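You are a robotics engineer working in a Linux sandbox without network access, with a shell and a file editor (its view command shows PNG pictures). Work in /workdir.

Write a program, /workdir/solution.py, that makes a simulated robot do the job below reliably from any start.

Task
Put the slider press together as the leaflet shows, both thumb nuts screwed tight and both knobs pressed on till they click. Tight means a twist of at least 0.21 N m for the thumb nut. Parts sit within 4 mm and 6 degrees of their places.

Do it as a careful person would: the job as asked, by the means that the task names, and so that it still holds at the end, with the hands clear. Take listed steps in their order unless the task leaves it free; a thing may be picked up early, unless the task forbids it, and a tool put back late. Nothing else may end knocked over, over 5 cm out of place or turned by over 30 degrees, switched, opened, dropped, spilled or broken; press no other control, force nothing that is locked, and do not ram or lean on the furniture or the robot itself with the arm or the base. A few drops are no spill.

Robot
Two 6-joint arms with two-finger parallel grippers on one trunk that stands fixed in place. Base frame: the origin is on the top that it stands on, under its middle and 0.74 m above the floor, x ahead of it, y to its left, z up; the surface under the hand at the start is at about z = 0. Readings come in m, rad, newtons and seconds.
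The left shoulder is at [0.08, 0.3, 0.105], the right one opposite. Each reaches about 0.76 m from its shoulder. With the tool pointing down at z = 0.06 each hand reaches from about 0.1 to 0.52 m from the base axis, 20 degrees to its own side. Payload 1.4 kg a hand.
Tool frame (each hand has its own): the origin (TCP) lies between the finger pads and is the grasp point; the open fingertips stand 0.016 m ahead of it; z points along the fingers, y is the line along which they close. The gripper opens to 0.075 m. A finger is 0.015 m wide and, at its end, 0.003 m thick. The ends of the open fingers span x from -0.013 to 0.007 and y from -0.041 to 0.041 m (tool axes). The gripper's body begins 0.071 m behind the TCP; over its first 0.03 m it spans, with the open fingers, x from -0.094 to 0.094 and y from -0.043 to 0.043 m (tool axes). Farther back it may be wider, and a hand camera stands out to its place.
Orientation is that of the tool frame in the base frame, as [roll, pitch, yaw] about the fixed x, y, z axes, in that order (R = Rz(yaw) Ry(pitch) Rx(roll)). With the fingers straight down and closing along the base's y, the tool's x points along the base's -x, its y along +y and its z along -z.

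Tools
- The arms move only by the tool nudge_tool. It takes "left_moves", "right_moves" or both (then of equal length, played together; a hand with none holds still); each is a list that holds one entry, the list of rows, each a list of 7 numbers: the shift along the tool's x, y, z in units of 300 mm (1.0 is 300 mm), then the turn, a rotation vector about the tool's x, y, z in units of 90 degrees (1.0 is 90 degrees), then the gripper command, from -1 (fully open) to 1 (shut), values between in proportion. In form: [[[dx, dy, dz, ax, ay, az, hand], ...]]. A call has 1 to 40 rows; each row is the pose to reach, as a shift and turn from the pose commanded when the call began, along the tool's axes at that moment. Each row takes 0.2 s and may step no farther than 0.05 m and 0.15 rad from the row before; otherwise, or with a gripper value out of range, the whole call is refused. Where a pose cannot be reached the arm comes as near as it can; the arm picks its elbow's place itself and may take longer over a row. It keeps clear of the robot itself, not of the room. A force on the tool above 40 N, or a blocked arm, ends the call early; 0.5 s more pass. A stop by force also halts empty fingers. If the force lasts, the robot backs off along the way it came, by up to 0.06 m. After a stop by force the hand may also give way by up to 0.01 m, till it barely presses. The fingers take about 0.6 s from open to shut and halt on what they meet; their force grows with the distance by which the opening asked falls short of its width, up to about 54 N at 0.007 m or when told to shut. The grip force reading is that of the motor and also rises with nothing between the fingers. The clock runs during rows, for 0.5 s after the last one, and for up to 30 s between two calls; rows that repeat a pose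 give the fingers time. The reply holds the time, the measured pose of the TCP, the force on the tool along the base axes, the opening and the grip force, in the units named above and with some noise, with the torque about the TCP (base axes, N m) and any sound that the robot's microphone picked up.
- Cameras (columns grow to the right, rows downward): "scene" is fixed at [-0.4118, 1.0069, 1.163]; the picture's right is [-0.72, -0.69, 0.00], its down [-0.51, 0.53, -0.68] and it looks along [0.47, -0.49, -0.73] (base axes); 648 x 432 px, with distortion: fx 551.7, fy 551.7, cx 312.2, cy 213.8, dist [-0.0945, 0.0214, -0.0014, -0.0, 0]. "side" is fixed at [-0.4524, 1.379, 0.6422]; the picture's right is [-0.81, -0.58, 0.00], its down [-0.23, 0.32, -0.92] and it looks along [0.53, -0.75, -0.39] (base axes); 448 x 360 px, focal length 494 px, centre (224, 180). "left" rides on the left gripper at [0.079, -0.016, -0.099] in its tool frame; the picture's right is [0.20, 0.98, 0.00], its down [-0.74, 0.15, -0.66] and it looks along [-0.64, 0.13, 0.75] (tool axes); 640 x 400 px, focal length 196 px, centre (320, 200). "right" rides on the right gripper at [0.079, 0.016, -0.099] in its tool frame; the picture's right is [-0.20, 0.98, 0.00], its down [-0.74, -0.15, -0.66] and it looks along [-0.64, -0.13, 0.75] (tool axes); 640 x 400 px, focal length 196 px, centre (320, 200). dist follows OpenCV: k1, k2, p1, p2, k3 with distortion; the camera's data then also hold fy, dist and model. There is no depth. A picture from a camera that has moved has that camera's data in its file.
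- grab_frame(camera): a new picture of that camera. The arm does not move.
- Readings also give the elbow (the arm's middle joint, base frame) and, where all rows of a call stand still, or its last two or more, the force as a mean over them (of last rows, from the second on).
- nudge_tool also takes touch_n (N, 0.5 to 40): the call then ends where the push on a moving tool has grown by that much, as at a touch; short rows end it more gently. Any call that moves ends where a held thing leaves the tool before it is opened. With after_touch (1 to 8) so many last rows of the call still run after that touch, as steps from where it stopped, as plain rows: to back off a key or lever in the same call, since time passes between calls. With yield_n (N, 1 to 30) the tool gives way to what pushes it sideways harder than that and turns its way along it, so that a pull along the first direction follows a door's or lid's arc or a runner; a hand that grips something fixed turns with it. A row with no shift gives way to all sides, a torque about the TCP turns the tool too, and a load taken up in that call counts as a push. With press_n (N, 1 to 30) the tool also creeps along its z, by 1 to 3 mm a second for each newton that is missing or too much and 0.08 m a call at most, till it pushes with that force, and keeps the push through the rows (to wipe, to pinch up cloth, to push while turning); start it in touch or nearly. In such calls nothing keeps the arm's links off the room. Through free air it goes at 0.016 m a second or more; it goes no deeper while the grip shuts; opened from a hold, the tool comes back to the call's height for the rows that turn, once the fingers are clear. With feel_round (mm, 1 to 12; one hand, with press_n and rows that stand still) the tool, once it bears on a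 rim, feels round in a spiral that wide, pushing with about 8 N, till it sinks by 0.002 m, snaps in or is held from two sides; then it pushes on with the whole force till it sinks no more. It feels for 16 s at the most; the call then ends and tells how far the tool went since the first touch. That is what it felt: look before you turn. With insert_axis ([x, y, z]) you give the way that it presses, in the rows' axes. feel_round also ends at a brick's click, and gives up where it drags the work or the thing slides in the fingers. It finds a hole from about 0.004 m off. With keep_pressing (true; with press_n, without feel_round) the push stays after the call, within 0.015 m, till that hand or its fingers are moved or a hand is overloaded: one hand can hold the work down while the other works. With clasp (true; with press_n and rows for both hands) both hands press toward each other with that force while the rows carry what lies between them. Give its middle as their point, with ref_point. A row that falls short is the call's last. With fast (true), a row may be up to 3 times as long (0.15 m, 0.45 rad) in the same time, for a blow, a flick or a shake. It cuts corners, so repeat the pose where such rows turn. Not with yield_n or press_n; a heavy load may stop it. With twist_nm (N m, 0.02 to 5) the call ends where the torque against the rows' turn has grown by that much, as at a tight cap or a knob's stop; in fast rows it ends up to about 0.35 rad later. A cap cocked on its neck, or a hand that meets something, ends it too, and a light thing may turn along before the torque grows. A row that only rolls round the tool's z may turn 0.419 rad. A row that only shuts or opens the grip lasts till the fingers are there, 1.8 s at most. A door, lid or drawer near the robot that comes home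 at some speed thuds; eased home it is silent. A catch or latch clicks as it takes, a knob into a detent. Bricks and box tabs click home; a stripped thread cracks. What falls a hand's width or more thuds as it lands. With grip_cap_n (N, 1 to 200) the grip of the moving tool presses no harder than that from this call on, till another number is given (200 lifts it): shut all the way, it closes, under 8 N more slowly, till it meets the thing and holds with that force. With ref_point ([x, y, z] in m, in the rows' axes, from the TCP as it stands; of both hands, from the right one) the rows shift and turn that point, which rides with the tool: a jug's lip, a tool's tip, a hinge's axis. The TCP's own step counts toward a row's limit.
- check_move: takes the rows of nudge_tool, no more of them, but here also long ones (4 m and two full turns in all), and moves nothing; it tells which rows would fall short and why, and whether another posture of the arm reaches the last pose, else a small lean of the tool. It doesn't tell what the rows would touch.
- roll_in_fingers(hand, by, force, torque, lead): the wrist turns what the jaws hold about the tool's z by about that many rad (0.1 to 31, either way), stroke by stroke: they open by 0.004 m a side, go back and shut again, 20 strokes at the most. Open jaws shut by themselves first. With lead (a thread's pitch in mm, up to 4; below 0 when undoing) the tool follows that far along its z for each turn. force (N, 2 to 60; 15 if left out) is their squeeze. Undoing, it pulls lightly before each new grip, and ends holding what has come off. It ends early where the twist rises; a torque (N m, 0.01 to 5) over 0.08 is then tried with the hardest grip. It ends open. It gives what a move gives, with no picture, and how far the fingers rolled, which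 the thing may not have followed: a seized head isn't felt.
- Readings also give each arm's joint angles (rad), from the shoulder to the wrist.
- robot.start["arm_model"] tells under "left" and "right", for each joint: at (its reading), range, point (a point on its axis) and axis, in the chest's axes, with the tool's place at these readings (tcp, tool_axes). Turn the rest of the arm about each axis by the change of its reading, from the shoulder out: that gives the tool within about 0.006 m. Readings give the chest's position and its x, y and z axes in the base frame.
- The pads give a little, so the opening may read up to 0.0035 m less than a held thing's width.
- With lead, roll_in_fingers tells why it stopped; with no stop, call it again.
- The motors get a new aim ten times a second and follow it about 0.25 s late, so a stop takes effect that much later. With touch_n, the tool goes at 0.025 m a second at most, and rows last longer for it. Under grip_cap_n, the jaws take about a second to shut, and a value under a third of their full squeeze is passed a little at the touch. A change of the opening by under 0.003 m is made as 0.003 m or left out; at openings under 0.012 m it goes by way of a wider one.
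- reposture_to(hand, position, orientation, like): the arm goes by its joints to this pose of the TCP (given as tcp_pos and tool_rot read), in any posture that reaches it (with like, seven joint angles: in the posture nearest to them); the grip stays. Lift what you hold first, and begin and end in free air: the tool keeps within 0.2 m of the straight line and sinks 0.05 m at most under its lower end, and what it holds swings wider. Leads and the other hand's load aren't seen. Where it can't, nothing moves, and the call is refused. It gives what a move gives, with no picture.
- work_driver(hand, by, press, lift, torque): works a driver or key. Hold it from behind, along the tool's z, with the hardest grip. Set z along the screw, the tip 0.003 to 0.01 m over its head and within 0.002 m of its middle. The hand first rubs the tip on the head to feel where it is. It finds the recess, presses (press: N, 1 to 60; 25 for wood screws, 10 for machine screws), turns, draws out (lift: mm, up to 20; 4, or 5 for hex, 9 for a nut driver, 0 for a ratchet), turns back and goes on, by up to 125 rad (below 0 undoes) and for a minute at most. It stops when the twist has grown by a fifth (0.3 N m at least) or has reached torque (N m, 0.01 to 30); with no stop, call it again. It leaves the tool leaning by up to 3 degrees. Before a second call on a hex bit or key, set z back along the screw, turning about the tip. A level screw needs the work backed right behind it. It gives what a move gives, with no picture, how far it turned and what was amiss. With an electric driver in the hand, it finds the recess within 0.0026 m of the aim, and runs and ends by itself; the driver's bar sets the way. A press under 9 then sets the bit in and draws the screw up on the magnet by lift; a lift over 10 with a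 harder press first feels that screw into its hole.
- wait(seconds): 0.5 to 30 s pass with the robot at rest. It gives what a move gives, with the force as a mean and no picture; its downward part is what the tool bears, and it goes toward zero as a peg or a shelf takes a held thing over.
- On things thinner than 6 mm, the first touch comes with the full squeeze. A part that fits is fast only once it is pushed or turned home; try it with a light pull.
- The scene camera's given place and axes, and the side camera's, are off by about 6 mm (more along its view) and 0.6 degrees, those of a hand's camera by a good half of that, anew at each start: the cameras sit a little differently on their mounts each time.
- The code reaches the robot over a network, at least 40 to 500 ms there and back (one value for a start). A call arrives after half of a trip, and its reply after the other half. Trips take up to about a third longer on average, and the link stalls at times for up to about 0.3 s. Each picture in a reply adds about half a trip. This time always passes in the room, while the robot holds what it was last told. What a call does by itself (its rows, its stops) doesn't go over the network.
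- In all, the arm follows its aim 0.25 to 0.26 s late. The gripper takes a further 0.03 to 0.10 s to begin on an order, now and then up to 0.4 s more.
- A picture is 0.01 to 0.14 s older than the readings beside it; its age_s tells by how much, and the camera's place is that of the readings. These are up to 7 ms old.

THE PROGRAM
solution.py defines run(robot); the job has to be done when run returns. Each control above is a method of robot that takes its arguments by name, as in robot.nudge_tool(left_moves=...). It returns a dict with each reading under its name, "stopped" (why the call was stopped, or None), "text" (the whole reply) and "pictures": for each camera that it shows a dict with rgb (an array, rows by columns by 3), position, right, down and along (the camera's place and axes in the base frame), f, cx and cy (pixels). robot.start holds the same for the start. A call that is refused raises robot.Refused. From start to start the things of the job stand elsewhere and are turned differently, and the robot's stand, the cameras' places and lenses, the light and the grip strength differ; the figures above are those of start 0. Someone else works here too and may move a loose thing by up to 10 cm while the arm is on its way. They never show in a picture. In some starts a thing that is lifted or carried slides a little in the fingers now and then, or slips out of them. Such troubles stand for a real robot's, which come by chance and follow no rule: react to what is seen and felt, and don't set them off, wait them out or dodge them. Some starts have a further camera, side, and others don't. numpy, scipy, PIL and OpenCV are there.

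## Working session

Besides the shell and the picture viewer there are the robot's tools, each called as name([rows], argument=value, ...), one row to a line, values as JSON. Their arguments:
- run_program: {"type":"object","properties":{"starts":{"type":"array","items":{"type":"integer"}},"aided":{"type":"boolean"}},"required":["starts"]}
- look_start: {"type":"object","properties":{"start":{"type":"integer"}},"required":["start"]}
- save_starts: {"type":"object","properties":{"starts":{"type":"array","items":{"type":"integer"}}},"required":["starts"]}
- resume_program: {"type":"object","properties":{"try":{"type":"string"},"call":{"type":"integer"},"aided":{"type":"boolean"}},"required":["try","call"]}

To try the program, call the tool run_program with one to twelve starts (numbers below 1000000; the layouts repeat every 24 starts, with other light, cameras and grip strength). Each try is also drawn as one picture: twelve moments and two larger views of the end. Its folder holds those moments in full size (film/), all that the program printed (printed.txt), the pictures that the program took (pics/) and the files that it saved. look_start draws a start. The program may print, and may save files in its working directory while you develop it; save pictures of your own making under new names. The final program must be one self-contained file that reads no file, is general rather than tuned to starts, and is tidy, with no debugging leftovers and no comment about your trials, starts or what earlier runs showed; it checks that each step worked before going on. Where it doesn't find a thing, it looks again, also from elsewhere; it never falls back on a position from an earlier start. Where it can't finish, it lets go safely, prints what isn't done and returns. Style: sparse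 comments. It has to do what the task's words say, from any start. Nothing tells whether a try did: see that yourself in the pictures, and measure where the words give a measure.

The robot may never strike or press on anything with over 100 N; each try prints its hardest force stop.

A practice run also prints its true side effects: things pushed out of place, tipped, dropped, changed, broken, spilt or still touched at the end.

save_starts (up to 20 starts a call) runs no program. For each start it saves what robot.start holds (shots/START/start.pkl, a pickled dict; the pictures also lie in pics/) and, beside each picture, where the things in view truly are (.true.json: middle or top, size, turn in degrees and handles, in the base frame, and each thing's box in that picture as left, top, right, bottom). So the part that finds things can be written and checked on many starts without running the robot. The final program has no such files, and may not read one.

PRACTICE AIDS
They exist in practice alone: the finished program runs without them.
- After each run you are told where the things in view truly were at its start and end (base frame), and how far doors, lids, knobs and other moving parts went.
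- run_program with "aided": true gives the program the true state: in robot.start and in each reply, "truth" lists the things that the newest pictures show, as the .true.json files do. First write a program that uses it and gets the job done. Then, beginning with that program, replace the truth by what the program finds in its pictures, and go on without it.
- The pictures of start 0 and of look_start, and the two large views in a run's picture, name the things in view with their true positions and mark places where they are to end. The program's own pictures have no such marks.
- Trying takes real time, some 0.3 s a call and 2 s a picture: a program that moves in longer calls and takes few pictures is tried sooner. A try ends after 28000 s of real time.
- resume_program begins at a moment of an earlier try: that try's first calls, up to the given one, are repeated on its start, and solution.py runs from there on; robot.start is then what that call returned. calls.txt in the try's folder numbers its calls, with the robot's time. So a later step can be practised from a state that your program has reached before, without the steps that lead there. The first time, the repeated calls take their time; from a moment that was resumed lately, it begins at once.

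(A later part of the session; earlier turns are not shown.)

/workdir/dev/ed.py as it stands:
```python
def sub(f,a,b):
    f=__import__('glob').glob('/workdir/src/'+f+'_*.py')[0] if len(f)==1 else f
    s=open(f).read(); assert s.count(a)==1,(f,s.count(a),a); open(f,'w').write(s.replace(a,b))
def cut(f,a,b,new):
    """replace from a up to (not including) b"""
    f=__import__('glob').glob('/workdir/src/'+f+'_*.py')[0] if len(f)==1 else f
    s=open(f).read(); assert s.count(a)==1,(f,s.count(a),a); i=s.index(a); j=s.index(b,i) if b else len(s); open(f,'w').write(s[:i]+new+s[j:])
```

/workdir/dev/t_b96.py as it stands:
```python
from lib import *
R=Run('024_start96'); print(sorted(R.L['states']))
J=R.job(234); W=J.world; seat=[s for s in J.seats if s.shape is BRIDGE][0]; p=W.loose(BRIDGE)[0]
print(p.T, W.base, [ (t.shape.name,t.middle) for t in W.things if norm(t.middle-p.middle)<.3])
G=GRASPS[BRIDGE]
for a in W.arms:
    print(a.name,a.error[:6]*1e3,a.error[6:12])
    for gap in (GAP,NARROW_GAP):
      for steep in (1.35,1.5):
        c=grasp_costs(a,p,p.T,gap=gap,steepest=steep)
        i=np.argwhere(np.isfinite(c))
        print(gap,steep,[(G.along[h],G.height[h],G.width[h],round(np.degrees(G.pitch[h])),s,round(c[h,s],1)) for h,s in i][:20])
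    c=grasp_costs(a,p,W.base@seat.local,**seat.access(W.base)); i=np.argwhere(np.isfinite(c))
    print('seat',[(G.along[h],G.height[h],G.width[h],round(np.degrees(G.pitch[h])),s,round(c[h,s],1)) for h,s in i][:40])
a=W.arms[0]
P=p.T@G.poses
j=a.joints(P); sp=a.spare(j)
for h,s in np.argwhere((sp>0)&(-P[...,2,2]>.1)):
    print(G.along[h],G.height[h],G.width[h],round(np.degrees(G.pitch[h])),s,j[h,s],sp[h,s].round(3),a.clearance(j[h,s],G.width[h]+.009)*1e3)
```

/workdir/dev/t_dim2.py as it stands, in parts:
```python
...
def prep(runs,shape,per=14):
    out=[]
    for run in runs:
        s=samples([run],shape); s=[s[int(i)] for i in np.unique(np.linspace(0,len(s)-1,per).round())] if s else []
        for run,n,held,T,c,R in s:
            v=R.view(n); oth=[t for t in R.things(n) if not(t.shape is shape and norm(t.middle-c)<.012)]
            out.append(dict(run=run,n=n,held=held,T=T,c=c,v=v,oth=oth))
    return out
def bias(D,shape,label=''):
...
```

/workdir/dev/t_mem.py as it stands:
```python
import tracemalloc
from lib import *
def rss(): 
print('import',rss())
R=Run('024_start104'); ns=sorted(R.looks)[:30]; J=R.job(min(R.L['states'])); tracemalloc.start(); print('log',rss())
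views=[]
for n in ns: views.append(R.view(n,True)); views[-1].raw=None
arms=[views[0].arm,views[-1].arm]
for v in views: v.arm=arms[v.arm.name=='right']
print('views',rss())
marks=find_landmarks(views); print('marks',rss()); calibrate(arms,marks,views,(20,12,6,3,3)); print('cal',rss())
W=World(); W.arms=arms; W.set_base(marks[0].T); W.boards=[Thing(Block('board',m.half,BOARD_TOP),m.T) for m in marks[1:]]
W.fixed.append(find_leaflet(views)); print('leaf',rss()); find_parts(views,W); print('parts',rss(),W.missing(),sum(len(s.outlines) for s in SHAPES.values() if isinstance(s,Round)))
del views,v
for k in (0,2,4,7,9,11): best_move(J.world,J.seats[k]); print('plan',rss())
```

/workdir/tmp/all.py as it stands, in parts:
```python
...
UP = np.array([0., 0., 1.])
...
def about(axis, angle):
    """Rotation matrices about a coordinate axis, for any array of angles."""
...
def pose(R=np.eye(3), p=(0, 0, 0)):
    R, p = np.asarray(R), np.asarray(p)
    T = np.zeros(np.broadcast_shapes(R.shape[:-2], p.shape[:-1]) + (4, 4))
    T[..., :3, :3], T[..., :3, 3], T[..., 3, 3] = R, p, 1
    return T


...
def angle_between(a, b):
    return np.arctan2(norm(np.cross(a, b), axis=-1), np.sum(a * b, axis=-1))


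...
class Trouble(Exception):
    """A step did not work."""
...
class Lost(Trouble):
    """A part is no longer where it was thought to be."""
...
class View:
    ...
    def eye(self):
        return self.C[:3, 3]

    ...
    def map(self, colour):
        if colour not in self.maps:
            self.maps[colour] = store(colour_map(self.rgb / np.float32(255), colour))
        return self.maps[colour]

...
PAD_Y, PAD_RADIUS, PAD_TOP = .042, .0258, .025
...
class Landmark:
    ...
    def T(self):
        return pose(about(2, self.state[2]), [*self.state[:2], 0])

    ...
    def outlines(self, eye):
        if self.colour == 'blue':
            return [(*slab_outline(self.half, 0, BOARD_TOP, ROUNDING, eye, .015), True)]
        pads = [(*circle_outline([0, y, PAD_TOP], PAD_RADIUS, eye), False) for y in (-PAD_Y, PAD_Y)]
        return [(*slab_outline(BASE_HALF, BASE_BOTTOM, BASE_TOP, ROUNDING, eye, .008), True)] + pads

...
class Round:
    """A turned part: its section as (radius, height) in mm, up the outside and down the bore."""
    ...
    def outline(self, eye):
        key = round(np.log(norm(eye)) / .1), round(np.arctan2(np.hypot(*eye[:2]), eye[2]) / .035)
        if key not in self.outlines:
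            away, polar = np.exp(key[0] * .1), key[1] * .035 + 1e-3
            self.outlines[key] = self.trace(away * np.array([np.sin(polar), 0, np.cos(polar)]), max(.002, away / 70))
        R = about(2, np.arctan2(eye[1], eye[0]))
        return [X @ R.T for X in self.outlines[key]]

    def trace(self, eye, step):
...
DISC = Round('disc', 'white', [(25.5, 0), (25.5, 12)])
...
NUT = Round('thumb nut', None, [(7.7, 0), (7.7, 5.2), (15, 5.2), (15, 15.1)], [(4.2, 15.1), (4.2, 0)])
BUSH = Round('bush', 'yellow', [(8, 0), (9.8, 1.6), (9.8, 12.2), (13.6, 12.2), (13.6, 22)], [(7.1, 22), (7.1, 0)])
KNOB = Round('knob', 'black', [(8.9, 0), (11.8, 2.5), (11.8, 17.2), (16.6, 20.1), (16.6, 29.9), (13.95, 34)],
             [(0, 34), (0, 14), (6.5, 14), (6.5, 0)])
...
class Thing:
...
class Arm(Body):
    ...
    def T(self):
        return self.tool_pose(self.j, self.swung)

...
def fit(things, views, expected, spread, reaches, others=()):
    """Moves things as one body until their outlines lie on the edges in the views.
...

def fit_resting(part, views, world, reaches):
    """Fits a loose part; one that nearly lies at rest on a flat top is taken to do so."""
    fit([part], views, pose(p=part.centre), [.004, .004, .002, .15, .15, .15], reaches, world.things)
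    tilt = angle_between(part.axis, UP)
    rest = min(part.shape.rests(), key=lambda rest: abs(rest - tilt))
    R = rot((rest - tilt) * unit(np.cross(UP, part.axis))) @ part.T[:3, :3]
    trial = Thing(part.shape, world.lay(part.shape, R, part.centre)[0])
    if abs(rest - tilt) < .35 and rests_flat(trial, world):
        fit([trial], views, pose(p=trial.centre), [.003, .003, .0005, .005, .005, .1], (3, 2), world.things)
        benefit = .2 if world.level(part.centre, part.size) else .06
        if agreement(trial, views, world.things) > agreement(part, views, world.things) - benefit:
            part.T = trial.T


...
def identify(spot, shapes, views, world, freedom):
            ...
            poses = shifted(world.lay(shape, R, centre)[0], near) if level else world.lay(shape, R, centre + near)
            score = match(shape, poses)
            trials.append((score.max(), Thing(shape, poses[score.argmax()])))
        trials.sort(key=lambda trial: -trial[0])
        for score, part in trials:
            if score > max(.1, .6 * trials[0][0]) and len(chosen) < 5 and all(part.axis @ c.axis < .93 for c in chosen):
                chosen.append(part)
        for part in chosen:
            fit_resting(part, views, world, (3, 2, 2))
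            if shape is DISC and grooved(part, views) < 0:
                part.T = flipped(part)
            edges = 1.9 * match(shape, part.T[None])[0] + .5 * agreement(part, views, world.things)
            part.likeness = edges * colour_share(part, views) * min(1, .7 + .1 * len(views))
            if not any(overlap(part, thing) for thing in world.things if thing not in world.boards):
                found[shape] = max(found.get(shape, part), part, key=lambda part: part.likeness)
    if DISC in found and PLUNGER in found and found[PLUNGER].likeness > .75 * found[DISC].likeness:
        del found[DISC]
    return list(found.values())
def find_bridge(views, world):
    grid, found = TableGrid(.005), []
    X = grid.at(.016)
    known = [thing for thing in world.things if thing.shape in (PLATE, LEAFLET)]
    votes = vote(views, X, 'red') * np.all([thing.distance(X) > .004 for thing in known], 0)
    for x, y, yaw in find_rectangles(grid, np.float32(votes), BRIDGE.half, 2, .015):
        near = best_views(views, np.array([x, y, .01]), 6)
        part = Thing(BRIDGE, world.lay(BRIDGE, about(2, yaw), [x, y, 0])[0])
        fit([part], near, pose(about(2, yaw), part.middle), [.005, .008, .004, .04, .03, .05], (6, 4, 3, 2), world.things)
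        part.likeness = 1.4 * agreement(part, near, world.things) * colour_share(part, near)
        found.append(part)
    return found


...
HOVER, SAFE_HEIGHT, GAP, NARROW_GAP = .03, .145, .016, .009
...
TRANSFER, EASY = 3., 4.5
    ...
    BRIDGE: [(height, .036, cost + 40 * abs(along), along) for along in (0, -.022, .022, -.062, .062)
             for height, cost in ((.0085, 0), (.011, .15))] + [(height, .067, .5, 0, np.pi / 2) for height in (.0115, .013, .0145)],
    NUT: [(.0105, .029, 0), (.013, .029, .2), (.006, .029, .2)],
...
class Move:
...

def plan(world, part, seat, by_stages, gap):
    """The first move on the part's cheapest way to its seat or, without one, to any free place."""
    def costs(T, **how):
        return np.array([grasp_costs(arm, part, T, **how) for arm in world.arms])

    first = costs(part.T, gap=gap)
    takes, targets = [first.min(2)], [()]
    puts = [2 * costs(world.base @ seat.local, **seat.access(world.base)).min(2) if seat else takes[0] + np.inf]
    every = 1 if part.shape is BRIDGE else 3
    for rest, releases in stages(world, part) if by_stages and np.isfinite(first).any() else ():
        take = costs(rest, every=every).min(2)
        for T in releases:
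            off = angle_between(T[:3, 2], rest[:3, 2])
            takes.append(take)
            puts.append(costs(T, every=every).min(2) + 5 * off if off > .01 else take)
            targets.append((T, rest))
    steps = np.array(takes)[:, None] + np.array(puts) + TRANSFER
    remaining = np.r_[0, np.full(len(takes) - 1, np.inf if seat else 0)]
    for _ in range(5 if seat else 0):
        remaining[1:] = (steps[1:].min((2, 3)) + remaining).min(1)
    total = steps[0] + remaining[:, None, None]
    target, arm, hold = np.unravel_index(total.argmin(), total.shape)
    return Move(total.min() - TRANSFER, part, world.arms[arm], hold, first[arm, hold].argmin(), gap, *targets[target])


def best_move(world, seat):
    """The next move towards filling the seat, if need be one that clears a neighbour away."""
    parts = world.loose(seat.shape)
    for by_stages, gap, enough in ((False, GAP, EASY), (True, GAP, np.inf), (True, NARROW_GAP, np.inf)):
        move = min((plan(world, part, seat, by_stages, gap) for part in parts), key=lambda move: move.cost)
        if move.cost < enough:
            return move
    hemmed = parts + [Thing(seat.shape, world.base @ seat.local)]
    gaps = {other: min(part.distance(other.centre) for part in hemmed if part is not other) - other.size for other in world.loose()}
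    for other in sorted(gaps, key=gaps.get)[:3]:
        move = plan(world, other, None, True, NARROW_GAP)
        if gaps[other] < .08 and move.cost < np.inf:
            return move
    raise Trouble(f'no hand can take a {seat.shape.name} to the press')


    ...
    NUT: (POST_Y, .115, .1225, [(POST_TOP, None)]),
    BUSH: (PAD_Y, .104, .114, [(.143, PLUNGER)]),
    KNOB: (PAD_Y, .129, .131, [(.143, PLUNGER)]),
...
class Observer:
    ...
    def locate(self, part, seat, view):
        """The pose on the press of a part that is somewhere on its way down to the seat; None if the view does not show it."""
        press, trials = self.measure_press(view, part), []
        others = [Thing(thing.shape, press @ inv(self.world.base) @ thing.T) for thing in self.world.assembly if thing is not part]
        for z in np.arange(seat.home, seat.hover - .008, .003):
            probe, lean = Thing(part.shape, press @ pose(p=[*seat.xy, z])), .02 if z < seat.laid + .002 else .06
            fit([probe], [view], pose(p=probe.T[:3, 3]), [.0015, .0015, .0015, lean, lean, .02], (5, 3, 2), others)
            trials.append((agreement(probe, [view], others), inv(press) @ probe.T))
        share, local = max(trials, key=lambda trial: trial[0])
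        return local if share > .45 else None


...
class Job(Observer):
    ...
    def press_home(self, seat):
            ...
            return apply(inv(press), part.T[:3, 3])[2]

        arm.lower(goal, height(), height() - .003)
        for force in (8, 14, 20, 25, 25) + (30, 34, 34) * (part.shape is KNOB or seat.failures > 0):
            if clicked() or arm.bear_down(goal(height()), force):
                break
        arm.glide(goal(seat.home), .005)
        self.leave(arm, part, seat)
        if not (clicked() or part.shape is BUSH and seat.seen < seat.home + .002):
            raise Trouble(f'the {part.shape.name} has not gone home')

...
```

```bash
cd /workdir; grep -n "bush" runs/024_start104/log.txt | grep -v part | head -20 | cut -c1-200; grep -n LOCATE runs/024_start104/log.txt | cut -c1-230 | head -16; grep -n LOCATE runs/023_start{1,60}/log.txt | cut -c1-250 | tail -22; cat dev/t_v.py dev/t_dim3.py
```

```text
455: 654  1383  2373 === advance right bush
456: 654  1383  2374 move left bush@[390.7 441.7  21.5]t0 cost 0.3 steep 15 at [ 0.  0. 19.] open 0.043 cpu 1
457: 654  1383  2374 close_on left bush@[390.7 441.7  21.5]t0 cost 0.3 steep 15 at [ 0.  0. 19.] open 0.043
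458: 656  1387  2377  still bush True [0.77] [-2.   0.2  0.   0.  -0.  -0. ] true-est [ 1.7 -0.2  0.3] t0
459: 658  1388  2378  still bush True [0.78] [-0.8 -1.2  0.   0.  -0.  -0. ] true-est [2.6 0.9 0.3] t0
464: 665  1404  2390 insert left right bush
478: 675  1426  2426  leave left bush@[353.4 114.5 125.6]t0 right bush
482: 678  1429  2430 === advance right bush
483: 678  1429  2430 press_home right bush
484: 678  1429  2430  close_on left bush@[353.1 113.7 119.1]t0 cost 0.0 steep 15 at [ 0.  0. 22.] open 0.036
485: 680  1430  2432   still bush True [0.86] [-0.2  0.6  0.  -0.  -0.   0. ] true-est [ 1.7 -1.2 -2.4] t0
486: 682  1432  2434   still bush True [0.87] [-0.6 -0.1  0.  -0.  -0.  -0. ] true-est [ 2.3 -1.1 -2.4] t0
498: 695  1467  2503  leave left bush@[352.8 113.6 117.9]t0 right bush
502: 698  1470  2506 === advance left bush
503: 698  1470  2507 move left bush@[323.9 534.7  21.5]t0 cost 0.3 steep 15 at [ 0.  0. 19.] open 0.043 cpu 0
504: 698  1470  2507 close_on left bush@[323.9 534.7  21.5]t0 cost 0.3 steep 15 at [ 0.  0. 19.] open 0.043
505: 700  1474  2510  still bush True [0.81] [-1.  -1.1  0.   0.  -0.  -0. ] true-est [0.4 1.1 0.3] t0
506: 702  1476  2512  still bush True [0.78] [-1.  -1.2  0.   0.  -0.  -0. ] true-est [1.4 2.4 0.3] t0
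511: 709  1491  2523 insert left left bush
525: 720  1516  2566  leave left bush@[351.5 198.2 124.7]t0 left bush
43:  90   121   716   LOCATE [0.79, 0.92, 0.93, 0.88] [ -1.  -42.2  26. ] tilt [0.8 0.3] true-est [ 0.9  0.1 -1. ] t0
71: 113   163   758   LOCATE [0.68, 0.9, 0.92, 0.89] [-1.5 41.8 26.2] tilt [1.2 0.2] true-est [ 2.4  0.2 -1.2] t0
102: 141   216   813   LOCATE [0.87, 0.76, 0.76, 0.69, 0.44, 0.32, 0.33, 0.33] [ -0.4 -41.7  20. ] tilt [-0.6 -0.3] true-est [ 0.6 -0.2 -1. ] t0
133: 170   273   871   LOCATE [0.67, 0.77, 0.78, 0.53, 0.48, 0.38, 0.36, 0.29] [-0.2 41.5 19.5] tilt [-0.4 -0.1] true-est [ 0.3  0.5 -0.5] t0
172: 210   358   959   LOCATE [0.54, 0.7, 0.55, 0.55, 0.54, 0.61, 0.48, 0.52, 0.52, 0.46] [ -0.3 -40.9  36.6] tilt [-0.2 -0. ] true-est [-0.5 -1.1  0.3] t0
211: 250   449  1054   LOCATE [0.77, 0.8, 0.69, 0.6, 0.62, 0.61, 0.58, 0.61, 0.48, 0.49] [ 0.4 41.1 36.3] tilt [-0.2  0.1] true-est [-1.2 -0.2  0.6] t0
265: 305   580  1190   LOCATE [0.92, 0.9, 0.89, 0.45, 0.43, 0.39, 0.21, 0.28, 0.22, 0.23, 0.25, 0.28, 0.22, 0.25, 0.19, 0.27] [  0.7  -0.7 102.9] tilt [0.3 0.1] true-est [-0.8 -0.3  0.1] t0
306: 347   671  1283   LOCATE [0.72, 0.73, 0.35, 0.68, 0.75, 0.77, 0.59, 0.39] [  -1.1 -107.9  123.5] tilt [-0.3 -0.4] true-est [ 1.1  0.9 -1. ] t0
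359: 459   960  1679   LOCATE [0.84, 0.78, 0.76, 0.74, 0.23, 0.35, 0.33, 0.29] [   0.1 -106.4  114.7] tilt [0.2 0.1] true-est [-0.2 -0.6 -0.2] t0
403: 514  1084  1787   LOCATE [0.73, 0.87, 0.42, 0.82, 0.82, 0.81, 0.76, 0.38] [  1.3 106.9 121.7] tilt [0.1 0. ] true-est [-1.3  0.1  0.7] t0
454: 654  1383  2373   LOCATE [0.58, 0.86, 0.73, 0.66, 0.54, 0.33, 0.31, 0.27] [  1.  106.3 114.7] tilt [0.2 0. ] true-est [-1.   0.7 -0.3] t0
481: 678  1429  2430   LOCATE [0.95, 0.82, 0.85, 0.86, 0.42, 0.45, 0.33, 0.29, 0.23, 0.22, 0.23, 0.24, 0.21, 0.26, 0.2, 0.19] [ -1.5 -41.4 105.3] tilt [-0.6  0.3] true-est [ 1.6 -0.6 -2.3] t0
501: 698  1470  2506   LOCATE [0.65, 0.84, 0.86, 0.86, 0.44, 0.41, 0.43, 0.28, 0.29, 0.24, 0.21, 0.26, 0.26, 0.29, 0.22, 0.24] [ -1.1 -41.7 105.5] tilt [-0.6  0.4] true-est [ 1.2 -1.3 -2.5] t0
528: 723  1519  2570   LOCATE [0.93, 0.86, 0.8, 0.8, 0.47, 0.47, 0.42, 0.27, 0.28, 0.24, 0.32, 0.24, 0.24, 0.24, 0.2, 0.24] [ -1.6  41.5 105.8] tilt [-0.8  0.1] true-est [ 0.8  0.5 -2.8] t0
548: 742  1554  2636   LOCATE [0.61, 0.91, 0.82, 0.84, 0.51, 0.45, 0.46, 0.31, 0.28, 0.2, 0.22, 0.22, 0.19, 0.24, 0.22, 0.18] [ -1.6  41.4 106.3] tilt [-0.9  0.1] true-est [ 0.7  0.6 -3.3] t0
573: 764  1594  2702   LOCATE [0.62, 0.9, 0.82, 0.83, 0.83, 0.47, 0.47, 0.27, 0.33, 0.19, 0.22, 0.19, 0.2, 0.21, 0.23, 0.17] [ -1.4  41.3 106.2] tilt [-0.9  0.1] true-est [ 1.6 -0.4 -3.2] t0
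runs/023_start1/log.txt:627: 863  1661   LOCATE [0.92, 0.7] [  1.8 -41.8 127.2] tilt [-0.6  0.8] true-est [-1.6 -0.5  1.8] t0
runs/023_start1/log.txt:654: 888  1701   LOCATE [0.7, 0.71] [  2.2  41.4 127.9] tilt [-0.7  0.4] true-est [-3.   0.5  2.1] t0
runs/023_start1/log.txt:676: 909  1740   LOCATE [0.7, 0.69] [  1.6  41.6 126.6] tilt [-0.6  0.4] true-est [-2.4  0.3  2.4] t0
runs/023_start60/log.txt:47:  95   156   LOCATE [0.86, 0.95] [ -0.5 -41.7  25.1] tilt [0.1 0.1] true-est [ 0.4 -0.3 -0.1] t0
runs/023_start60/log.txt:79: 129   219   LOCATE [0.95, 0.9] [-0.5 42.4 25.8] tilt [-0.  -0.3] true-est [ 0.5 -0.4 -0.8] t0
runs/023_start60/log.txt:118: 173   305   LOCATE [0.88, 0.64] [  0.2 -41.2  19. ] tilt [-0.6 -0.4] true-est [-0.  -0.7  0. ] t0
runs/023_start60/log.txt:153: 211   375   LOCATE [0.89, 0.67] [ 0.2 41.1 19.4] tilt [-0.5  0.3] true-est [ 0.   0.8 -0.4] t0
runs/023_start60/log.txt:188: 248   449   LOCATE [0.85, 0.76] [ -0.2 -40.8  36.4] tilt [0.2 0.2] true-est [-0.9 -1.3  0.6] t0
runs/023_start60/log.txt:227: 290   530   LOCATE [0.82, 0.78] [ 1.4 42.3 35.8] tilt [-0.2  0.1] true-est [-1.2 -1.4  1.2] t0
runs/023_start60/log.txt:266: 334   625   LOCATE [0.91, 0.78] [  0.8   0.9 103.1] tilt [-0.4  0.2] true-est [-0.8 -1.9 -0.1] t0
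runs/023_start60/log.txt:311: 380   714   LOCATE [0.42, 0.74] [  -1.  -106.7  124. ] tilt [-0.  -0.4] true-est [ 1.  -0.3 -1.5] t0
runs/023_start60/log.txt:364: 490   967   LOCATE [0.94, 0.73] [  -0.1 -107.   116.2] tilt [-0.3 -0.7] true-est [ 0.1  0.1 -1.7] t0
runs/023_start60/log.txt:392: 521  1028   LOCATE [0.27, 0.7] [  0.5 106.8 122.7] tilt [-0.2  0.3] true-est [-0.5  0.2 -0.2] t0
runs/023_start60/log.txt:443: 663  1312   LOCATE [0.63, 0.75] [  0.9 107.3 115.1] tilt [-0.3 -0.1] true-est [-0.9 -0.2 -0.6] t0
runs/023_start60/log.txt:470: 689  1360   LOCATE [0.6, 0.63] [ -0.3 -42.1 113.4] tilt [ 0.1 -0.5] true-est [-0.7 -0.8 -0.4] t2
runs/023_start60/log.txt:493: 713  1412   LOCATE [0.66, 0.68] [ -0.6 -40.7 104.3] tilt [-0.6  0.5] true-est [ 0.7 -2.4 -1.3] t1
runs/023_start60/log.txt:520: 743  1476   LOCATE [0.93, 0.63] [  2.4  40.8 112.6] tilt [0.4 0.1] true-est [-2.4  0.1  0.4] t1
runs/023_start60/log.txt:543: 763  1509   LOCATE [0.66, 0.69] [ -0.5  41.9 104.5] tilt [-0.8  0. ] true-est [ 0.7 -0.9 -1.5] t1
runs/023_start60/log.txt:580: 801  1583   LOCATE [0.57, 0.66] [  1.1 -41.7 128.4] tilt [-0.9  0.7] true-est [-1.9 -0.5  1.7] t0
runs/023_start60/log.txt:602: 821  1621   LOCATE [0.6, 0.65] [  1.1 -42.  127.2] tilt [-0.7  0.7] true-est [-1.9 -1.2  1.8] t0
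runs/023_start60/log.txt:633: 855  1689   LOCATE [0.47, 0.68] [  2.6  42.8 127.8] tilt [-0.5 -0.5] true-est [-2.4 -1.7  2.2] t0
runs/023_start60/log.txt:656: 876  1734   LOCATE [0.73, 0.67] [  1.9  40.8 126.8] tilt [-0.6  0.5] true-est [-2.7  0.   2.2] t0
from lib import *
# usage: t_v.py run half n[:k] ...   crop about the k-th fit of look n
R=Run(sys.argv[1]); h=float(sys.argv[2]); ims=[]
for a in sys.argv[3:]:
    n,k=(a.split(':')+['0'])[:2]; n,k=int(n),int(k)
    v=R.view(n); f=R.fits(n)[k]; th=[Thing(SHAPES[a],T) for a,_,T in f['things']]
    ims+= [crop(v,th[0].middle,h,[],size=400),crop(v,th[0].middle,h,th,size=400)]
while len(ims)%4: ims.append(ims[0]*0)
cv2.imwrite('../tmp/a.png',np.vstack([np.hstack(ims[i:i+4]) for i in range(0,len(ims),4)])[...,::-1])
from t_dim2 import *
def go(k):
    shape,*args=[
    (BUSH,'bush','yellow',[(9.3,0),(9.7,.8),(9.7,11.2),(13.6,11.2),(13.6,21.2),(12.8,22)],[(6.7,22),(6.7,0)],[(1,2,0),(2,3,1),(3,4,0),(5,6,1),(0,7,1),(6,7,0),(5,None,1)]),
    (KNOB,'knob','black',[(11.6,0),(11.6,16.5),(16.9,19),(16.9,29.6),(14.2,34)],[(0,34),(0,14),(6.5,14),(6.5,0)],[(0,1,0),(2,3,0),(4,5,1),(5,None,0),(6,None,0),(0,8,1),(4,None,1)]),
    (NUT,'thumb nut',None,[(8,0),(8,4.5),(14.6,4.5),(14.6,15)],[(4.4,15),(4.4,0)],[(0,1,0),(1,2,1),(2,3,0),(3,4,1),(4,5,0),(0,5,1),(0,None,1)]),
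    (RING,'ring',None,[(30,0),(30,42)],[(27.1,42),(27.1,0)],[(0,1,0),(2,3,0),(1,2,1),(0,3,1),(0,None,1)]),
    (PLUNGER,'plunger','white',[(25.6,0),(25.6,12),(6,12),(6,104.3),(4.4,106)],[(0,106),(0,0)],[(0,1,0),(1,2,1),(2,3,0),(4,5,1),(5,None,0),(6,None,0),(0,6,1),(0,None,1)]),
    (BUSH,'bush','yellow',[(8.3,0),(9.8,1.6),(9.8,12),(13.6,12),(13.6,22)],[(7.1,22),(7.1,0)],[(1,2,0),(2,3,1),(3,4,0),(4,5,1),(0,6,1),(5,6,0),(4,None,1),(0,None,1)]),
    (KNOB,'knob','black',[(9.6,0),(11.7,2.3),(11.7,17.1),(16.6,20),(16.6,30.1),(13.8,34)],[(0,34),(0,14),(6.5,14),(6.5,0)],[(1,2,0),(3,4,0),(5,6,1),(6,None,0),(7,None,0),(0,9,1),(5,None,1),(0,None,1)]),
    (NUT,'thumb nut',None,[(7.5,0),(7.5,5.2),(14.9,5.2),(14.9,15.2)],[(4.3,15.2),(4.3,0)],[(0,1,0),(1,2,1),(2,3,0),(3,4,1),(4,5,0),(0,5,1),(0,None,1),(3,None,1),(0,None,0)]),
    ][k]
    D=prep(RUNS,shape,20); new=optimise(D,*args); bias(D,new)
import multiprocessing as mp
cv2.setNumThreads(1)
with mp.Pool(2) as P: P.map(go,[int(a) for a in sys.argv[1:]],1)
```

```bash
cd /workdir/dev; python3 t_v.py 024_start104 0.03 678:1 698:1 723:2 742:1 764:2 720:0; sed -n 464,500p ../runs/024_start104/log.txt | cut -c1-200
```

```text
 665  1404  2390 insert left right bush
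 667  1408  2395  held [0.73] 0.73 1 [-0.3  0.   0.1  0.  -0.5 -0. ] w 26.6
 667  1408  2395  press [0.9, 0.86] [-1.   0.2  0.6 -0.  -0.2  0.2]
 667  1408  2395  SIGHT [  2.1 -42.3 152. ] tilt [-0.1  0.5] true-est [-2.1  0.2  1. ] t2 F [1.8, -1.2, -0.4]
 669  1413  2400  settle [-0.1 -0.4 -0.4 -0.1 -0.1 -0.1]
 670  1413  2401  held [0.77] 0.77 1 [-0.2  0.   0.4  0.   0.  -0. ] w 26.6
 670  1413  2401  press [0.97, 0.87] [-0.7  0.5  0.3 -0.1 -0.1  0.1]
 670  1413  2401  SIGHT [ -0.2 -41.5 146.5] tilt [-0.1  0. ] true-est [-1.8  0.5  0.5] t1 F [-1.4, 0.9, -0.4]
 672  1418  2409  held [0.75] 0.75 1 [ 0.5 -0.1 -0.4  0.1  0.6 -0.2] w 26.6
 672  1418  2409  press [0.96, 0.82] [-1.2  1.1  0.8 -0.1 -0.1  0.3]
 672  1418  2409  SIGHT [ -0.3 -41.6 134.4] tilt [ 0.5 -0. ] true-est [-1.7 -0.4  0.6] t1 F [1.9, -3.1, -0.2]
 674  1424  2422  held [0.79] 0.79 1 [ 0.2 -0.1 -0.1 -0.   0.1  0.1] w 26.6
 674  1424  2422  press [0.87, 0.79] [-1.1  1.5  0.6 -0.  -0.3  0.2]
 674  1424  2422  SIGHT [  0.4 -42.  111.5] tilt [0.3 0.1] true-est [-1.5 -0.   0.5] t2 F [7.0, -5.3, 3.4]
 675  1426  2426  leave left bush@[353.4 114.5 125.6]t0 right bush
 676  1427  2428   grip 36 -> 35.8 0.0
 678  1429  2430   press [0.95, 0.82] [-0.9  0.6  0.5 -0.1 -0.1  0.3]
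 678  1429  2430   LOCATE [0.95, 0.82, 0.85, 0.86, 0.42, 0.45, 0.33, 0.29, 0.23, 0.22, 0.23, 0.24, 0.21, 0.26, 0.2, 0.19] [ -1.5 -41.4 105.3] tilt [-0.6  0.3] true-est [ 1.6 -0.6 -2.3] t0
 678  1429  2430 === advance right bush
 678  1429  2430 press_home right bush
 678  1429  2430  close_on left bush@[353.1 113.7 119.1]t0 cost 0.0 steep 15 at [ 0.  0. 22.] open 0.036
 680  1430  2432   still bush True [0.86] [-0.2  0.6  0.  -0.  -0.   0. ] true-est [ 1.7 -1.2 -2.4] t0
 682  1432  2434   still bush True [0.87] [-0.6 -0.1  0.  -0.  -0.  -0. ] true-est [ 2.3 -1.1 -2.4] t0
 683  1436  2436   settle [ 0.2 -0.4 -1.1 -0.   0.   0. ]
 686  1444  2441   settle [ 0.1 -0.1  0.3 -0.1 -0.  -0. ]
 687  1446  2442   grip 0 -> 25.9 54.1
 688  1446  2443  held [0.76] 0.76 1 [ 0.1 -0.1  0.6  0.   0.7 -0. ] w 25.9
 688  1446  2443  press [0.64, 0.81] [-1.2  1.   0.3 -0.1 -0.2  0.2]
 688  1446  2443  SIGHT [ -0.8 -42.1 104.5] tilt [ 0.7 -0.5] true-est [ 0.7 -0.8 -0.5] t2 F [-0.1, 0.4, -0.6]
 690  1452  2458  bear 8 None F [-1.2, 1.0, 6.5] [ -2.8 -41.2 103.8] tilt [0.1 0.1]
 691  1454  2466  bear 14 None F [-0.4, 0.6, 11.8] [ -3.4 -40.9 102.7] tilt [ 0.5 -0. ]
 692  1458  2475  bear 20 None F [-1.3, 1.7, 17.6] [ -4.9 -40.8 101.6] tilt [0.7 0. ]
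 693  1460  2483  bear 25 None F [-0.5, -0.3, 23.1] [ -6.5 -39.5  98.6] tilt [ 1.  -0.2]
 694  1462  2489  bear 25 None F [-0.1, -0.4, 23.7] [ -6.2 -39.5  96.5] tilt [ 1.2 -0.3]
 695  1467  2503  leave left bush@[352.8 113.6 117.9]t0 right bush
 696  1468  2504   grip 35 -> 34.9 0.0
 698  1470  2506   press [0.65, 0.84] [-1.   0.5  0.2 -0.  -0.2  0.1]Traceback (most recent call last):
  File "/workdir/dev/t_v.py", line 6, in <module>
    v=R.view(n); f=R.fits(n)[k]; th=[Thing(SHAPES[a],T) for a,_,T in f['things']]
  File "/workdir/dev/lib.py", line 27, in view
    l=s.looks[n]; a=Kinematics(START0,l['arm']); k=[x for x in s.L['looks'] if x['arm']==l['arm']][-1] if final else l
      ~~~~~~~^^^
KeyError: 720
```

View /workdir/tmp/a.png

```text
The path /workdir/tmp/a.png does not exist. Please provide a valid path.
```

```bash
cd /workdir/dev; python3 t_v.py 024_start104 0.03 678:1 698:1 723:2 742:1 764:2 674:0
```

```text
(no output)
```

View /workdir/tmp/a.png

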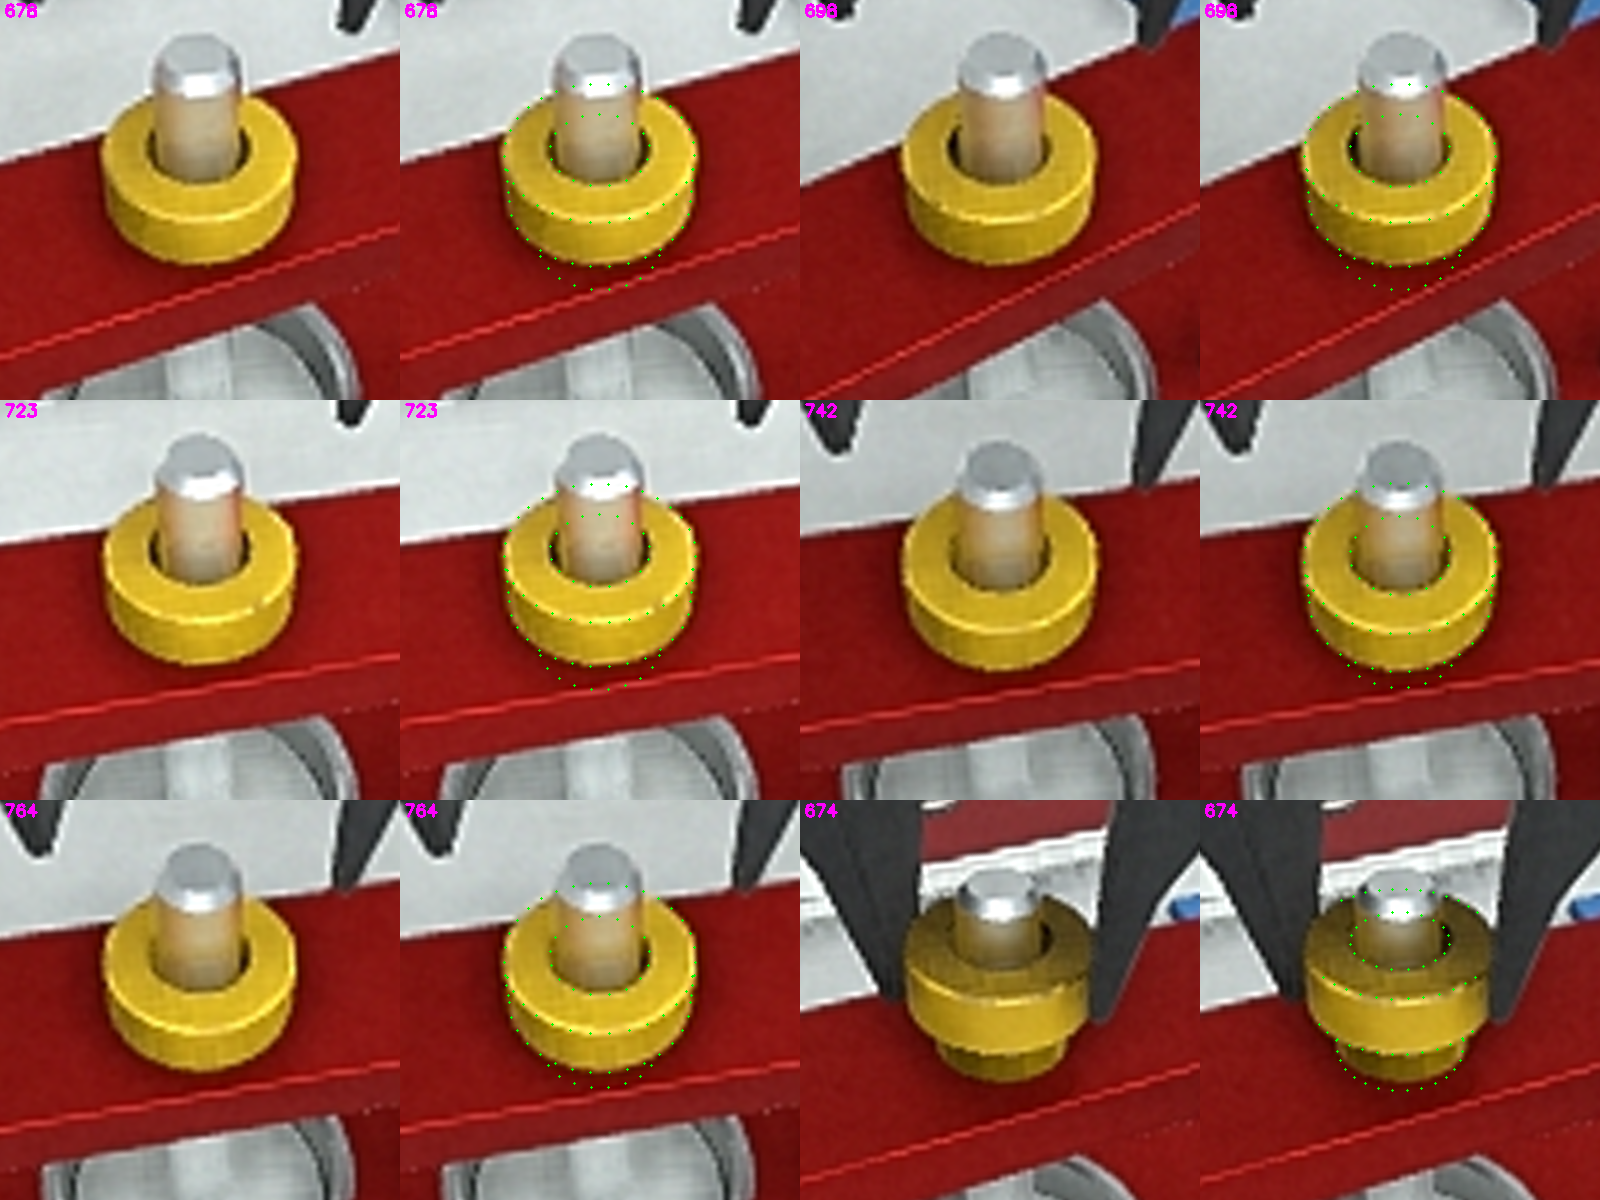

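```bash
cd /workdir/dev; cat t_dim2.py
```

```text
from lib import *
def samples(runs,shape):
    out=[]
    for run in runs:
        R=Run(run); tr=[t for l in R.L['looks'] for t in l['truth']]; B=None
        for n,l in R.looks.items():
            B=([t for t in l['truth'] if t['name']=='press base'] or [B])[-1]
            F=R.fits(n)
            pr=[f for f in F if f['things'][0][0]=='base plate']; own=[f for f in F if len(f['things'])==1 and f['things'][0][0]==shape.name]
            if not pr or not own or B is None: continue
            press=shifted(pr[0]['things'][0][2],-BASE_BOTTOM*pr[0]['things'][0][2][:3,2]); T=own[0]['things'][0][2]
            Fr=pose(about(2,wrap(2*deg(B['yaw']+90))/2),[*B['centre'][:2],0]); mid=apply(T,[0,0,shape.height/2])
            c=[apply(press@inv(Fr),t['centre']) for t in l['truth'] if TRUE.get(t['name']) is shape]
            if not c: continue
            c=min(c,key=lambda c:norm(c-mid))
            if norm(c-mid)>.009: continue
            out.append((run,n,l['held'] is not None,T,c,R))
    return out
def prep(runs,shape,per=14):
    out=[]
    for run in runs:
        s=samples([run],shape); s=[s[int(i)] for i in np.unique(np.linspace(0,len(s)-1,per).round())] if s else []
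        for run,n,held,T,c,R in s:
            v=R.view(n); oth=[t for t in R.things(n) if not(t.shape is shape and norm(t.middle-c)<.012)]
            out.append(dict(run=run,n=n,held=held,T=T,c=c,v=v,oth=oth))
    return out
def bias(D,shape,label=''):
    rows=[]
    for d in D:
        p=Thing(shape,d['T']); v=d['v']
        fit([p],[v],pose(d['T'][:3,:3],d['c'])if 0 else pose(p=p.middle),[.01,.01,.01,.03,.03,.03],(4,3,2,2),d['oth'])
        los=unit(d['c']-v.eye); e=p.middle-d['c']; rows.append((d['run'][-2:],d['held'],1e3*e@los,1e3*norm(e-(e@los)*los),agreement(p,[v],d['oth'])))
    s=label+shape.name+': '
    for run in dict.fromkeys(r[0] for r in rows):
        for h in (True,False):
            x=np.array([r[2:] for r in rows if r[0]==run and r[1]==h])
            if len(x): s+=f"{run}{'h' if h else 'r'} {np.median(x[:,0]):.1f}±{x[:,0].std():.1f} ({np.median(x[:,1]):.1f},{np.median(x[:,2]):.2f}) "
    print(s,flush=True)
def optimise(D,name,colour,outside,bore,tie=(),iters=8,sig=.6):
    P0=np.array(outside+bore,float); P=P0.copy(); no=len(outside); K=len(P)
    for d in D: d['U']=shifted(d['T'],d['c']-apply(d['T'],[0,0,P0[:no,1].max()/2e3]))
    for it in range(iters):
        sh=Round(name,colour,[tuple(p) for p in P[:no]],[tuple(p) for p in P[no:]]); sec=sh.section[:K]
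        H=np.eye(2*K)/sig**2; b=-(P-P0).ravel()/sig**2
        for (a,c,w) in tie:
            g=np.zeros(2*K); g[2*a+w]=1
            if c is not None: g[2*c+w]=-1
            H+=np.outer(g,g)*1e5; b-=g*(g@(P-P0).ravel())*1e5
        own=[]
        for d in D:
            p=Thing(sh,d['U']); v=d['v']; X,uv,n,st,_=find_outline(p,v,3 if it<3 else 2,d['oth']); W=apply(p.T,X); r,g=v.misfit(W,uv,n)
            rz=np.c_[np.hypot(X[:,0],X[:,1]),X[:,2]]; A,Bv=sec,np.roll(sec,-1,0); dd=Bv-A
            t=np.clip(((rz[:,None]-A)*dd).sum(-1)/((dd*dd).sum(-1)+1e-15),0,1); k=norm(rz[:,None]-A-t[...,None]*dd,axis=-1).argmin(1); i=np.arange(len(X)); t=t[i,k]
            gl=g@p.T[:3,:3]; grz=np.c_[(gl[:,:2]*unit(X[:,:2])).sum(1),gl[:,2]]*1e-3
            J=np.zeros((len(X),K,2)); J[i,k]+=grz*(1-t)[:,None]; J[i,(k+1)%K]+=grz*t[:,None]
            w=np.sqrt(np.minimum(st/20,1))/(.8*(1+(r/.8)**2)); mid=p.middle
            M=np.c_[J.reshape(len(X),-1),by_motion(g,W,mid),-r]*w[:,None]
            pr=np.zeros((6,2*K+7)); pr[:,2*K:-1]=np.eye(6); pr[:,-1]=np.r_[d['c']-mid,motion(p.T,d['T'])[3:]]; pr/=np.array([.0005]*3+[.04]*3)[:,None]
            M=np.vstack([M,pr]); M=M.T@M; s=2*K; S_=np.linalg.solve(M[s:-1,s:-1],M[s:-1]); M=M[:s]-M[:s,s:-1]@S_; H+=M[:,:s]; b+=M[:,-1]; own.append((S_,mid))
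        x=np.linalg.solve(H,b)*(it>0); P+=x.reshape(K,2)
        for d,(S_,mid) in zip(D,own): d['U']=moved(pose(p=mid),S_[:,-1]-S_[:,:2*K]@x)@pose(p=-mid)@d['U']
    P=P.round(1); print(name,[tuple(map(float,p)) for p in P[:no]],[tuple(map(float,p)) for p in P[no:]])
    return Round(name,colour,[tuple(p) for p in P[:no]],[tuple(p) for p in P[no:]])
RUNS=[d.split('/')[-1] for d in sorted(glob.glob('/workdir/runs/023*'))]
if __name__=='__main__':
    R=Run(RUNS[0]); print({t['name']:t.get('size') for l in R.L['looks'][:30] for t in l['truth']})
    for shape in (DISC,RING,PLUNGER,NUT,BUSH,KNOB): bias(prep(RUNS,shape),shape)
```

```bash
cd /workdir/dev; cat > t_dim4.py <<'E'
from t_dim2 import *
import multiprocessing as mp
cv2.setNumThreads(1)
RUNS=['023_start1','023_start60','024_start104']
def go(k):
    if k==0:
        D=prep(RUNS,BUSH,24); bias(D,BUSH,'now ')
        for r,c,b in ((13.8,0,7.1),(13.9,.5,7.1),(14,.5,7),(14,.8,7),(14,.6,7.2)):
            out=[(8,0),(9.8,1.6),(9.8,12)]+([(r-c,12),(r,12+c),(r,22-c),(r-c,22)] if c else [(r,12),(r,22)])
            bias(D,Round('bush','yellow',out,[(b,22),(b,0)]),f'{r} {c} {b} ')
    else:
        D=prep(RUNS,KNOB,24); bias(D,KNOB,'now ')
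        D=prep(RUNS,NUT,24); bias(D,NUT,'now ')
        D=prep(RUNS,DISC,24); bias(D,DISC,'now ')
with mp.Pool(2) as P: P.map(go,[0,1],1)
E
time python3 t_dim4.py
```

```text
now knob: t1h 0.7±0.9 (1.1,0.78) t1r 0.2±0.6 (1.2,0.74) 60h 0.7±1.1 (1.6,0.75) 60r -0.9±0.7 (1.6,0.71) 
now bush: t1h 0.5±1.1 (1.2,0.79) t1r -1.8±0.5 (0.8,0.81) 60h -0.3±1.4 (0.9,0.79) 60r -2.6±1.5 (0.9,0.82) 04h 0.1±1.1 (0.9,0.79) 04r -3.3±0.7 (0.9,0.86) 
13.8 0 7.1 bush: t1h 2.6±1.1 (1.3,0.76) t1r -0.0±0.4 (0.9,0.81) 60h 0.7±1.3 (1.0,0.78) 60r -0.6±1.3 (0.9,0.80) 04h 1.7±1.1 (0.9,0.76) 04r -1.1±0.6 (1.0,0.83) 
now thumb nut: t1h -0.4±1.6 (0.5,0.75) t1r 0.9±1.1 (0.9,0.75) 60h -2.3±2.0 (0.9,0.69) 60r 0.6±1.9 (1.0,0.79) 04h 0.2±1.0 (0.7,0.70) 04r 1.6±4.3 (1.3,0.74) 
13.9 0.5 7.1 bush: t1h 0.1±0.9 (1.2,0.76) t1r -0.9±0.2 (0.9,0.79) 60h -0.3±1.2 (1.0,0.76) 60r -1.4±1.1 (0.9,0.79) 04h 0.0±0.9 (0.9,0.75) 04r -1.9±0.5 (1.0,0.79) 
14 0.5 7 bush: t1h 0.5±1.0 (1.2,0.73) t1r -0.0±0.3 (0.9,0.80) 60h 0.1±1.4 (1.0,0.75) 60r -0.7±1.0 (0.9,0.79) 04h 0.8±0.9 (0.9,0.73) 04r -0.7±0.5 (1.0,0.79) 
now disc: t1h 0.9±0.6 (0.8,0.88) t1r -0.1±0.5 (0.7,0.94) 60h 0.3±1.1 (0.7,0.88) 60r -0.7±0.5 (0.5,0.93) 04h 0.8±1.6 (1.1,0.90) 04r -1.3±0.6 (1.0,0.92) 
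14 0.8 7 bush: t1h -0.3±1.0 (1.2,0.77) t1r -1.4±0.1 (1.0,0.78) 60h -0.5±1.4 (1.0,0.79) 60r -1.9±0.9 (0.9,0.78) 04h -0.7±1.2 (0.9,0.77) 04r -1.5±0.3 (1.0,0.74) 
14 0.6 7.2 bush: t1h -0.0±0.8 (1.2,0.76) t1r -0.6±0.2 (1.0,0.80) 60h -0.4±1.3 (1.0,0.75) 60r -1.0±0.9 (0.9,0.79) 04h 0.2±0.8 (1.0,0.74) 04r -1.1±0.5 (1.0,0.78) 
real	0m4.040s
user	0m6.239s
sys	0m0.798s
```

```bash
cd /workdir/dev; cat > e.py <<'E'
from ed import *
sub('e',"[(8, 0), (9.8, 1.6), (9.8, 12.2), (13.6, 12.2), (13.6, 22)], [(7.1, 22), (7.1, 0)])","[(8, 0), (9.8, 1.6), (9.8, 12), (13.45, 12), (14, 12.55), (14, 21.45), (13.45, 22)],\n             [(7.1, 22), (7.1, 0)])")
sub('e',"""            self.outlines[key] = self.trace(away * np.array([np.sin(polar), 0, np.cos(polar)]), max(.002, away / 70))
""","""            self.outlines[key] = np.float32(self.trace(away * np.array([np.sin(polar), 0, np.cos(polar)]), max(.002, away / 70)))
""")
sub('e',"""        R = about(2, np.arctan2(eye[1], eye[0]))
        return [X @ R.T for X in self.outlines[key]]
""","""        return self.outlines[key] @ about(2, -np.arctan2(eye[1], eye[0]))
""")
sub('j',"BUSH: (PAD_Y, .104, .114,","BUSH: (PAD_Y, .103, .114,")
sub('j',"[(.0085, 0), (.011, .15))]" if 0 else "((.0085, 0), (.011, .15))]","((.0085, 0), (.011, .15), (.013, .5))]")
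sub('n',"seat.seen < seat.home + .002)","seat.seen < seat.home + .003)")
sub('m',"""            probe, lean = Thing(part.shape, press @ pose(p=[*seat.xy, z])), .02 if z < seat.laid + .002 else .06
            fit([probe], [view], pose(p=probe.T[:3, 3]), [.0015, .0015, .0015, lean, lean, .02], (5, 3, 2), others)
""","""            probe = Thing(part.shape, press @ pose(p=[*seat.xy, z]))
            play, lean = (.0008, .02) if z < seat.laid + .002 else (.0015, .06)
            fit([probe], [view], pose(p=probe.T[:3, 3]), [play, play, .0015, lean, lean, .02], (5, 3, 2), others)
""")
cut('i',"def fit_resting(","    tilt = angle_between(part.axis, UP)",'''def bring_to_rest(part, views, world):
    """A part that nearly lies at rest on a flat top is taken to do so."""
''')
sub('i',"            fit_resting(part, views, world, (3, 2, 2))\n","""            fit([part], views, pose(p=part.centre), [.004, .004, .002, .15, .15, .15], (3, 2, 2), world.things)
            bring_to_rest(part, views, world)
""")
sub('i',"""(6, 4, 3, 2), world.things)
        part.likeness""","""(6, 4, 3, 2), world.things)
        bring_to_rest(part, near, world)
        part.likeness""")
sub('j',"def plan(world, part, seat, by_stages, gap):","def plan(world, part, seat, by_stages, gap, margin=.001):")
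sub('j',"first = costs(part.T, gap=gap)","first = costs(part.T, gap=gap, margin=margin)")
cut('j',"    for by_stages, gap, enough in","        if move.cost < enough","""    for enough, *how in ((EASY, False, GAP), (np.inf, True, GAP), (np.inf, True, NARROW_GAP), (np.inf, True, NARROW_GAP, -.0005)):
        move = min((plan(world, part, seat, *how) for part in parts), key=lambda move: move.cost)
""")
sub('j',"    raise Trouble(f'no hand can take a {seat.shape.name} to the press')","    raise Lost(parts[seat.failures % len(parts)], 'lies where no hand can take it to the press')")
E
python3 e.py; grep -n "fit_resting" ../src/*; python3 t_b96.py 2>&1 | head -0; sed -i 's/if l.startswith/if l.startswith/' t_mem.py; (time python3 t_find.py) > ../tmp/find.out 2>&1; cut -c1-260 ../tmp/find.out
```

```text
48 leaf [1. 1.] -0.6 t 0 54 miss [] 
50 leaf [1. 4.] -2.3 t 0 65 miss [] knob 0.78 2 t123/122; bush 0.70 1 t74/71; 
51 leaf [ 1. -1.] 0.8 t 0 30 miss [] ring 0.84 0; bush 0.73 1 t69/71; 
55 leaf [ 1. -1.] 0.1 t 0 28 miss [] 
57 leaf [1. 2.] -0.8 t 0 60 miss [] idge 1.07 3 t3/3; ring 1.03 1 t13/9; 
61 leaf [1. 1.] -0.7 t 0 45 miss [] knob 0.91 3 t2/0; nger 0.82 2;  nut 0.79 1;  nut 0.79 1 t35/33; 
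62 leaf [1. 2.] -1.5 t 0 25 miss [] 
64 leaf [ 2. -0.] 0.4 t 0 55 miss [] knob 0.79 2 t75/74;  nut 0.79 1; 
65 leaf [ 2. -0.] 0.4 t 0 75 miss [] knob 0.84 3 t75/74;  nut 0.71 1 t36/44; 
66 leaf [1. 1.] -0.3 t 0 45 miss []  nut 0.80 1; 
69 leaf [ 2. -1.] 0.5 t 0 53 miss []  nut 0.80 1 t40/42; 
71 leaf [0. 0.] -0.3 t 0 22 miss [] 
52 leaf [2. 0.] -0.1 t 0 25 miss [] 
53 leaf [-0.  3.] -0.9 t 0 36 miss [] 
54 leaf [ 2. -1.] 0.0 t 0 22 miss [] idge 1.00 3 t5/3; 
56 leaf [-2. -1.] 1.2 t 0 23 miss [] 
58 leaf [2. 4.] -2.2 t 0 35 miss []  nut 0.85 3;  nut 0.84 1; 
59 leaf [-1. -1.] 0.1 t 0 40 miss [] 
60 leaf [-1.  3.] -0.5 t 0 24 miss [] bush 0.89 3; 
63 leaf [2. 1.] -0.7 t 0 39 miss [] ring 1.05 3 t13/10; 
67 leaf [-0. -0.] 0.4 t 0 24 miss [] 
70 leaf [ 0. -1.] 0.2 t 0 49 miss [] ring 0.90 3; 
20 leaf [ 1. -0.] 0.5 t 0 52 miss []  nut 0.78 2 t45/46; 
11 leaf [ 1. -2.] 1.0 t 0 99 miss []  nut 0.79 1; 

real	9m21.356s
user	17m3.308s
sys	0m0.665s
```

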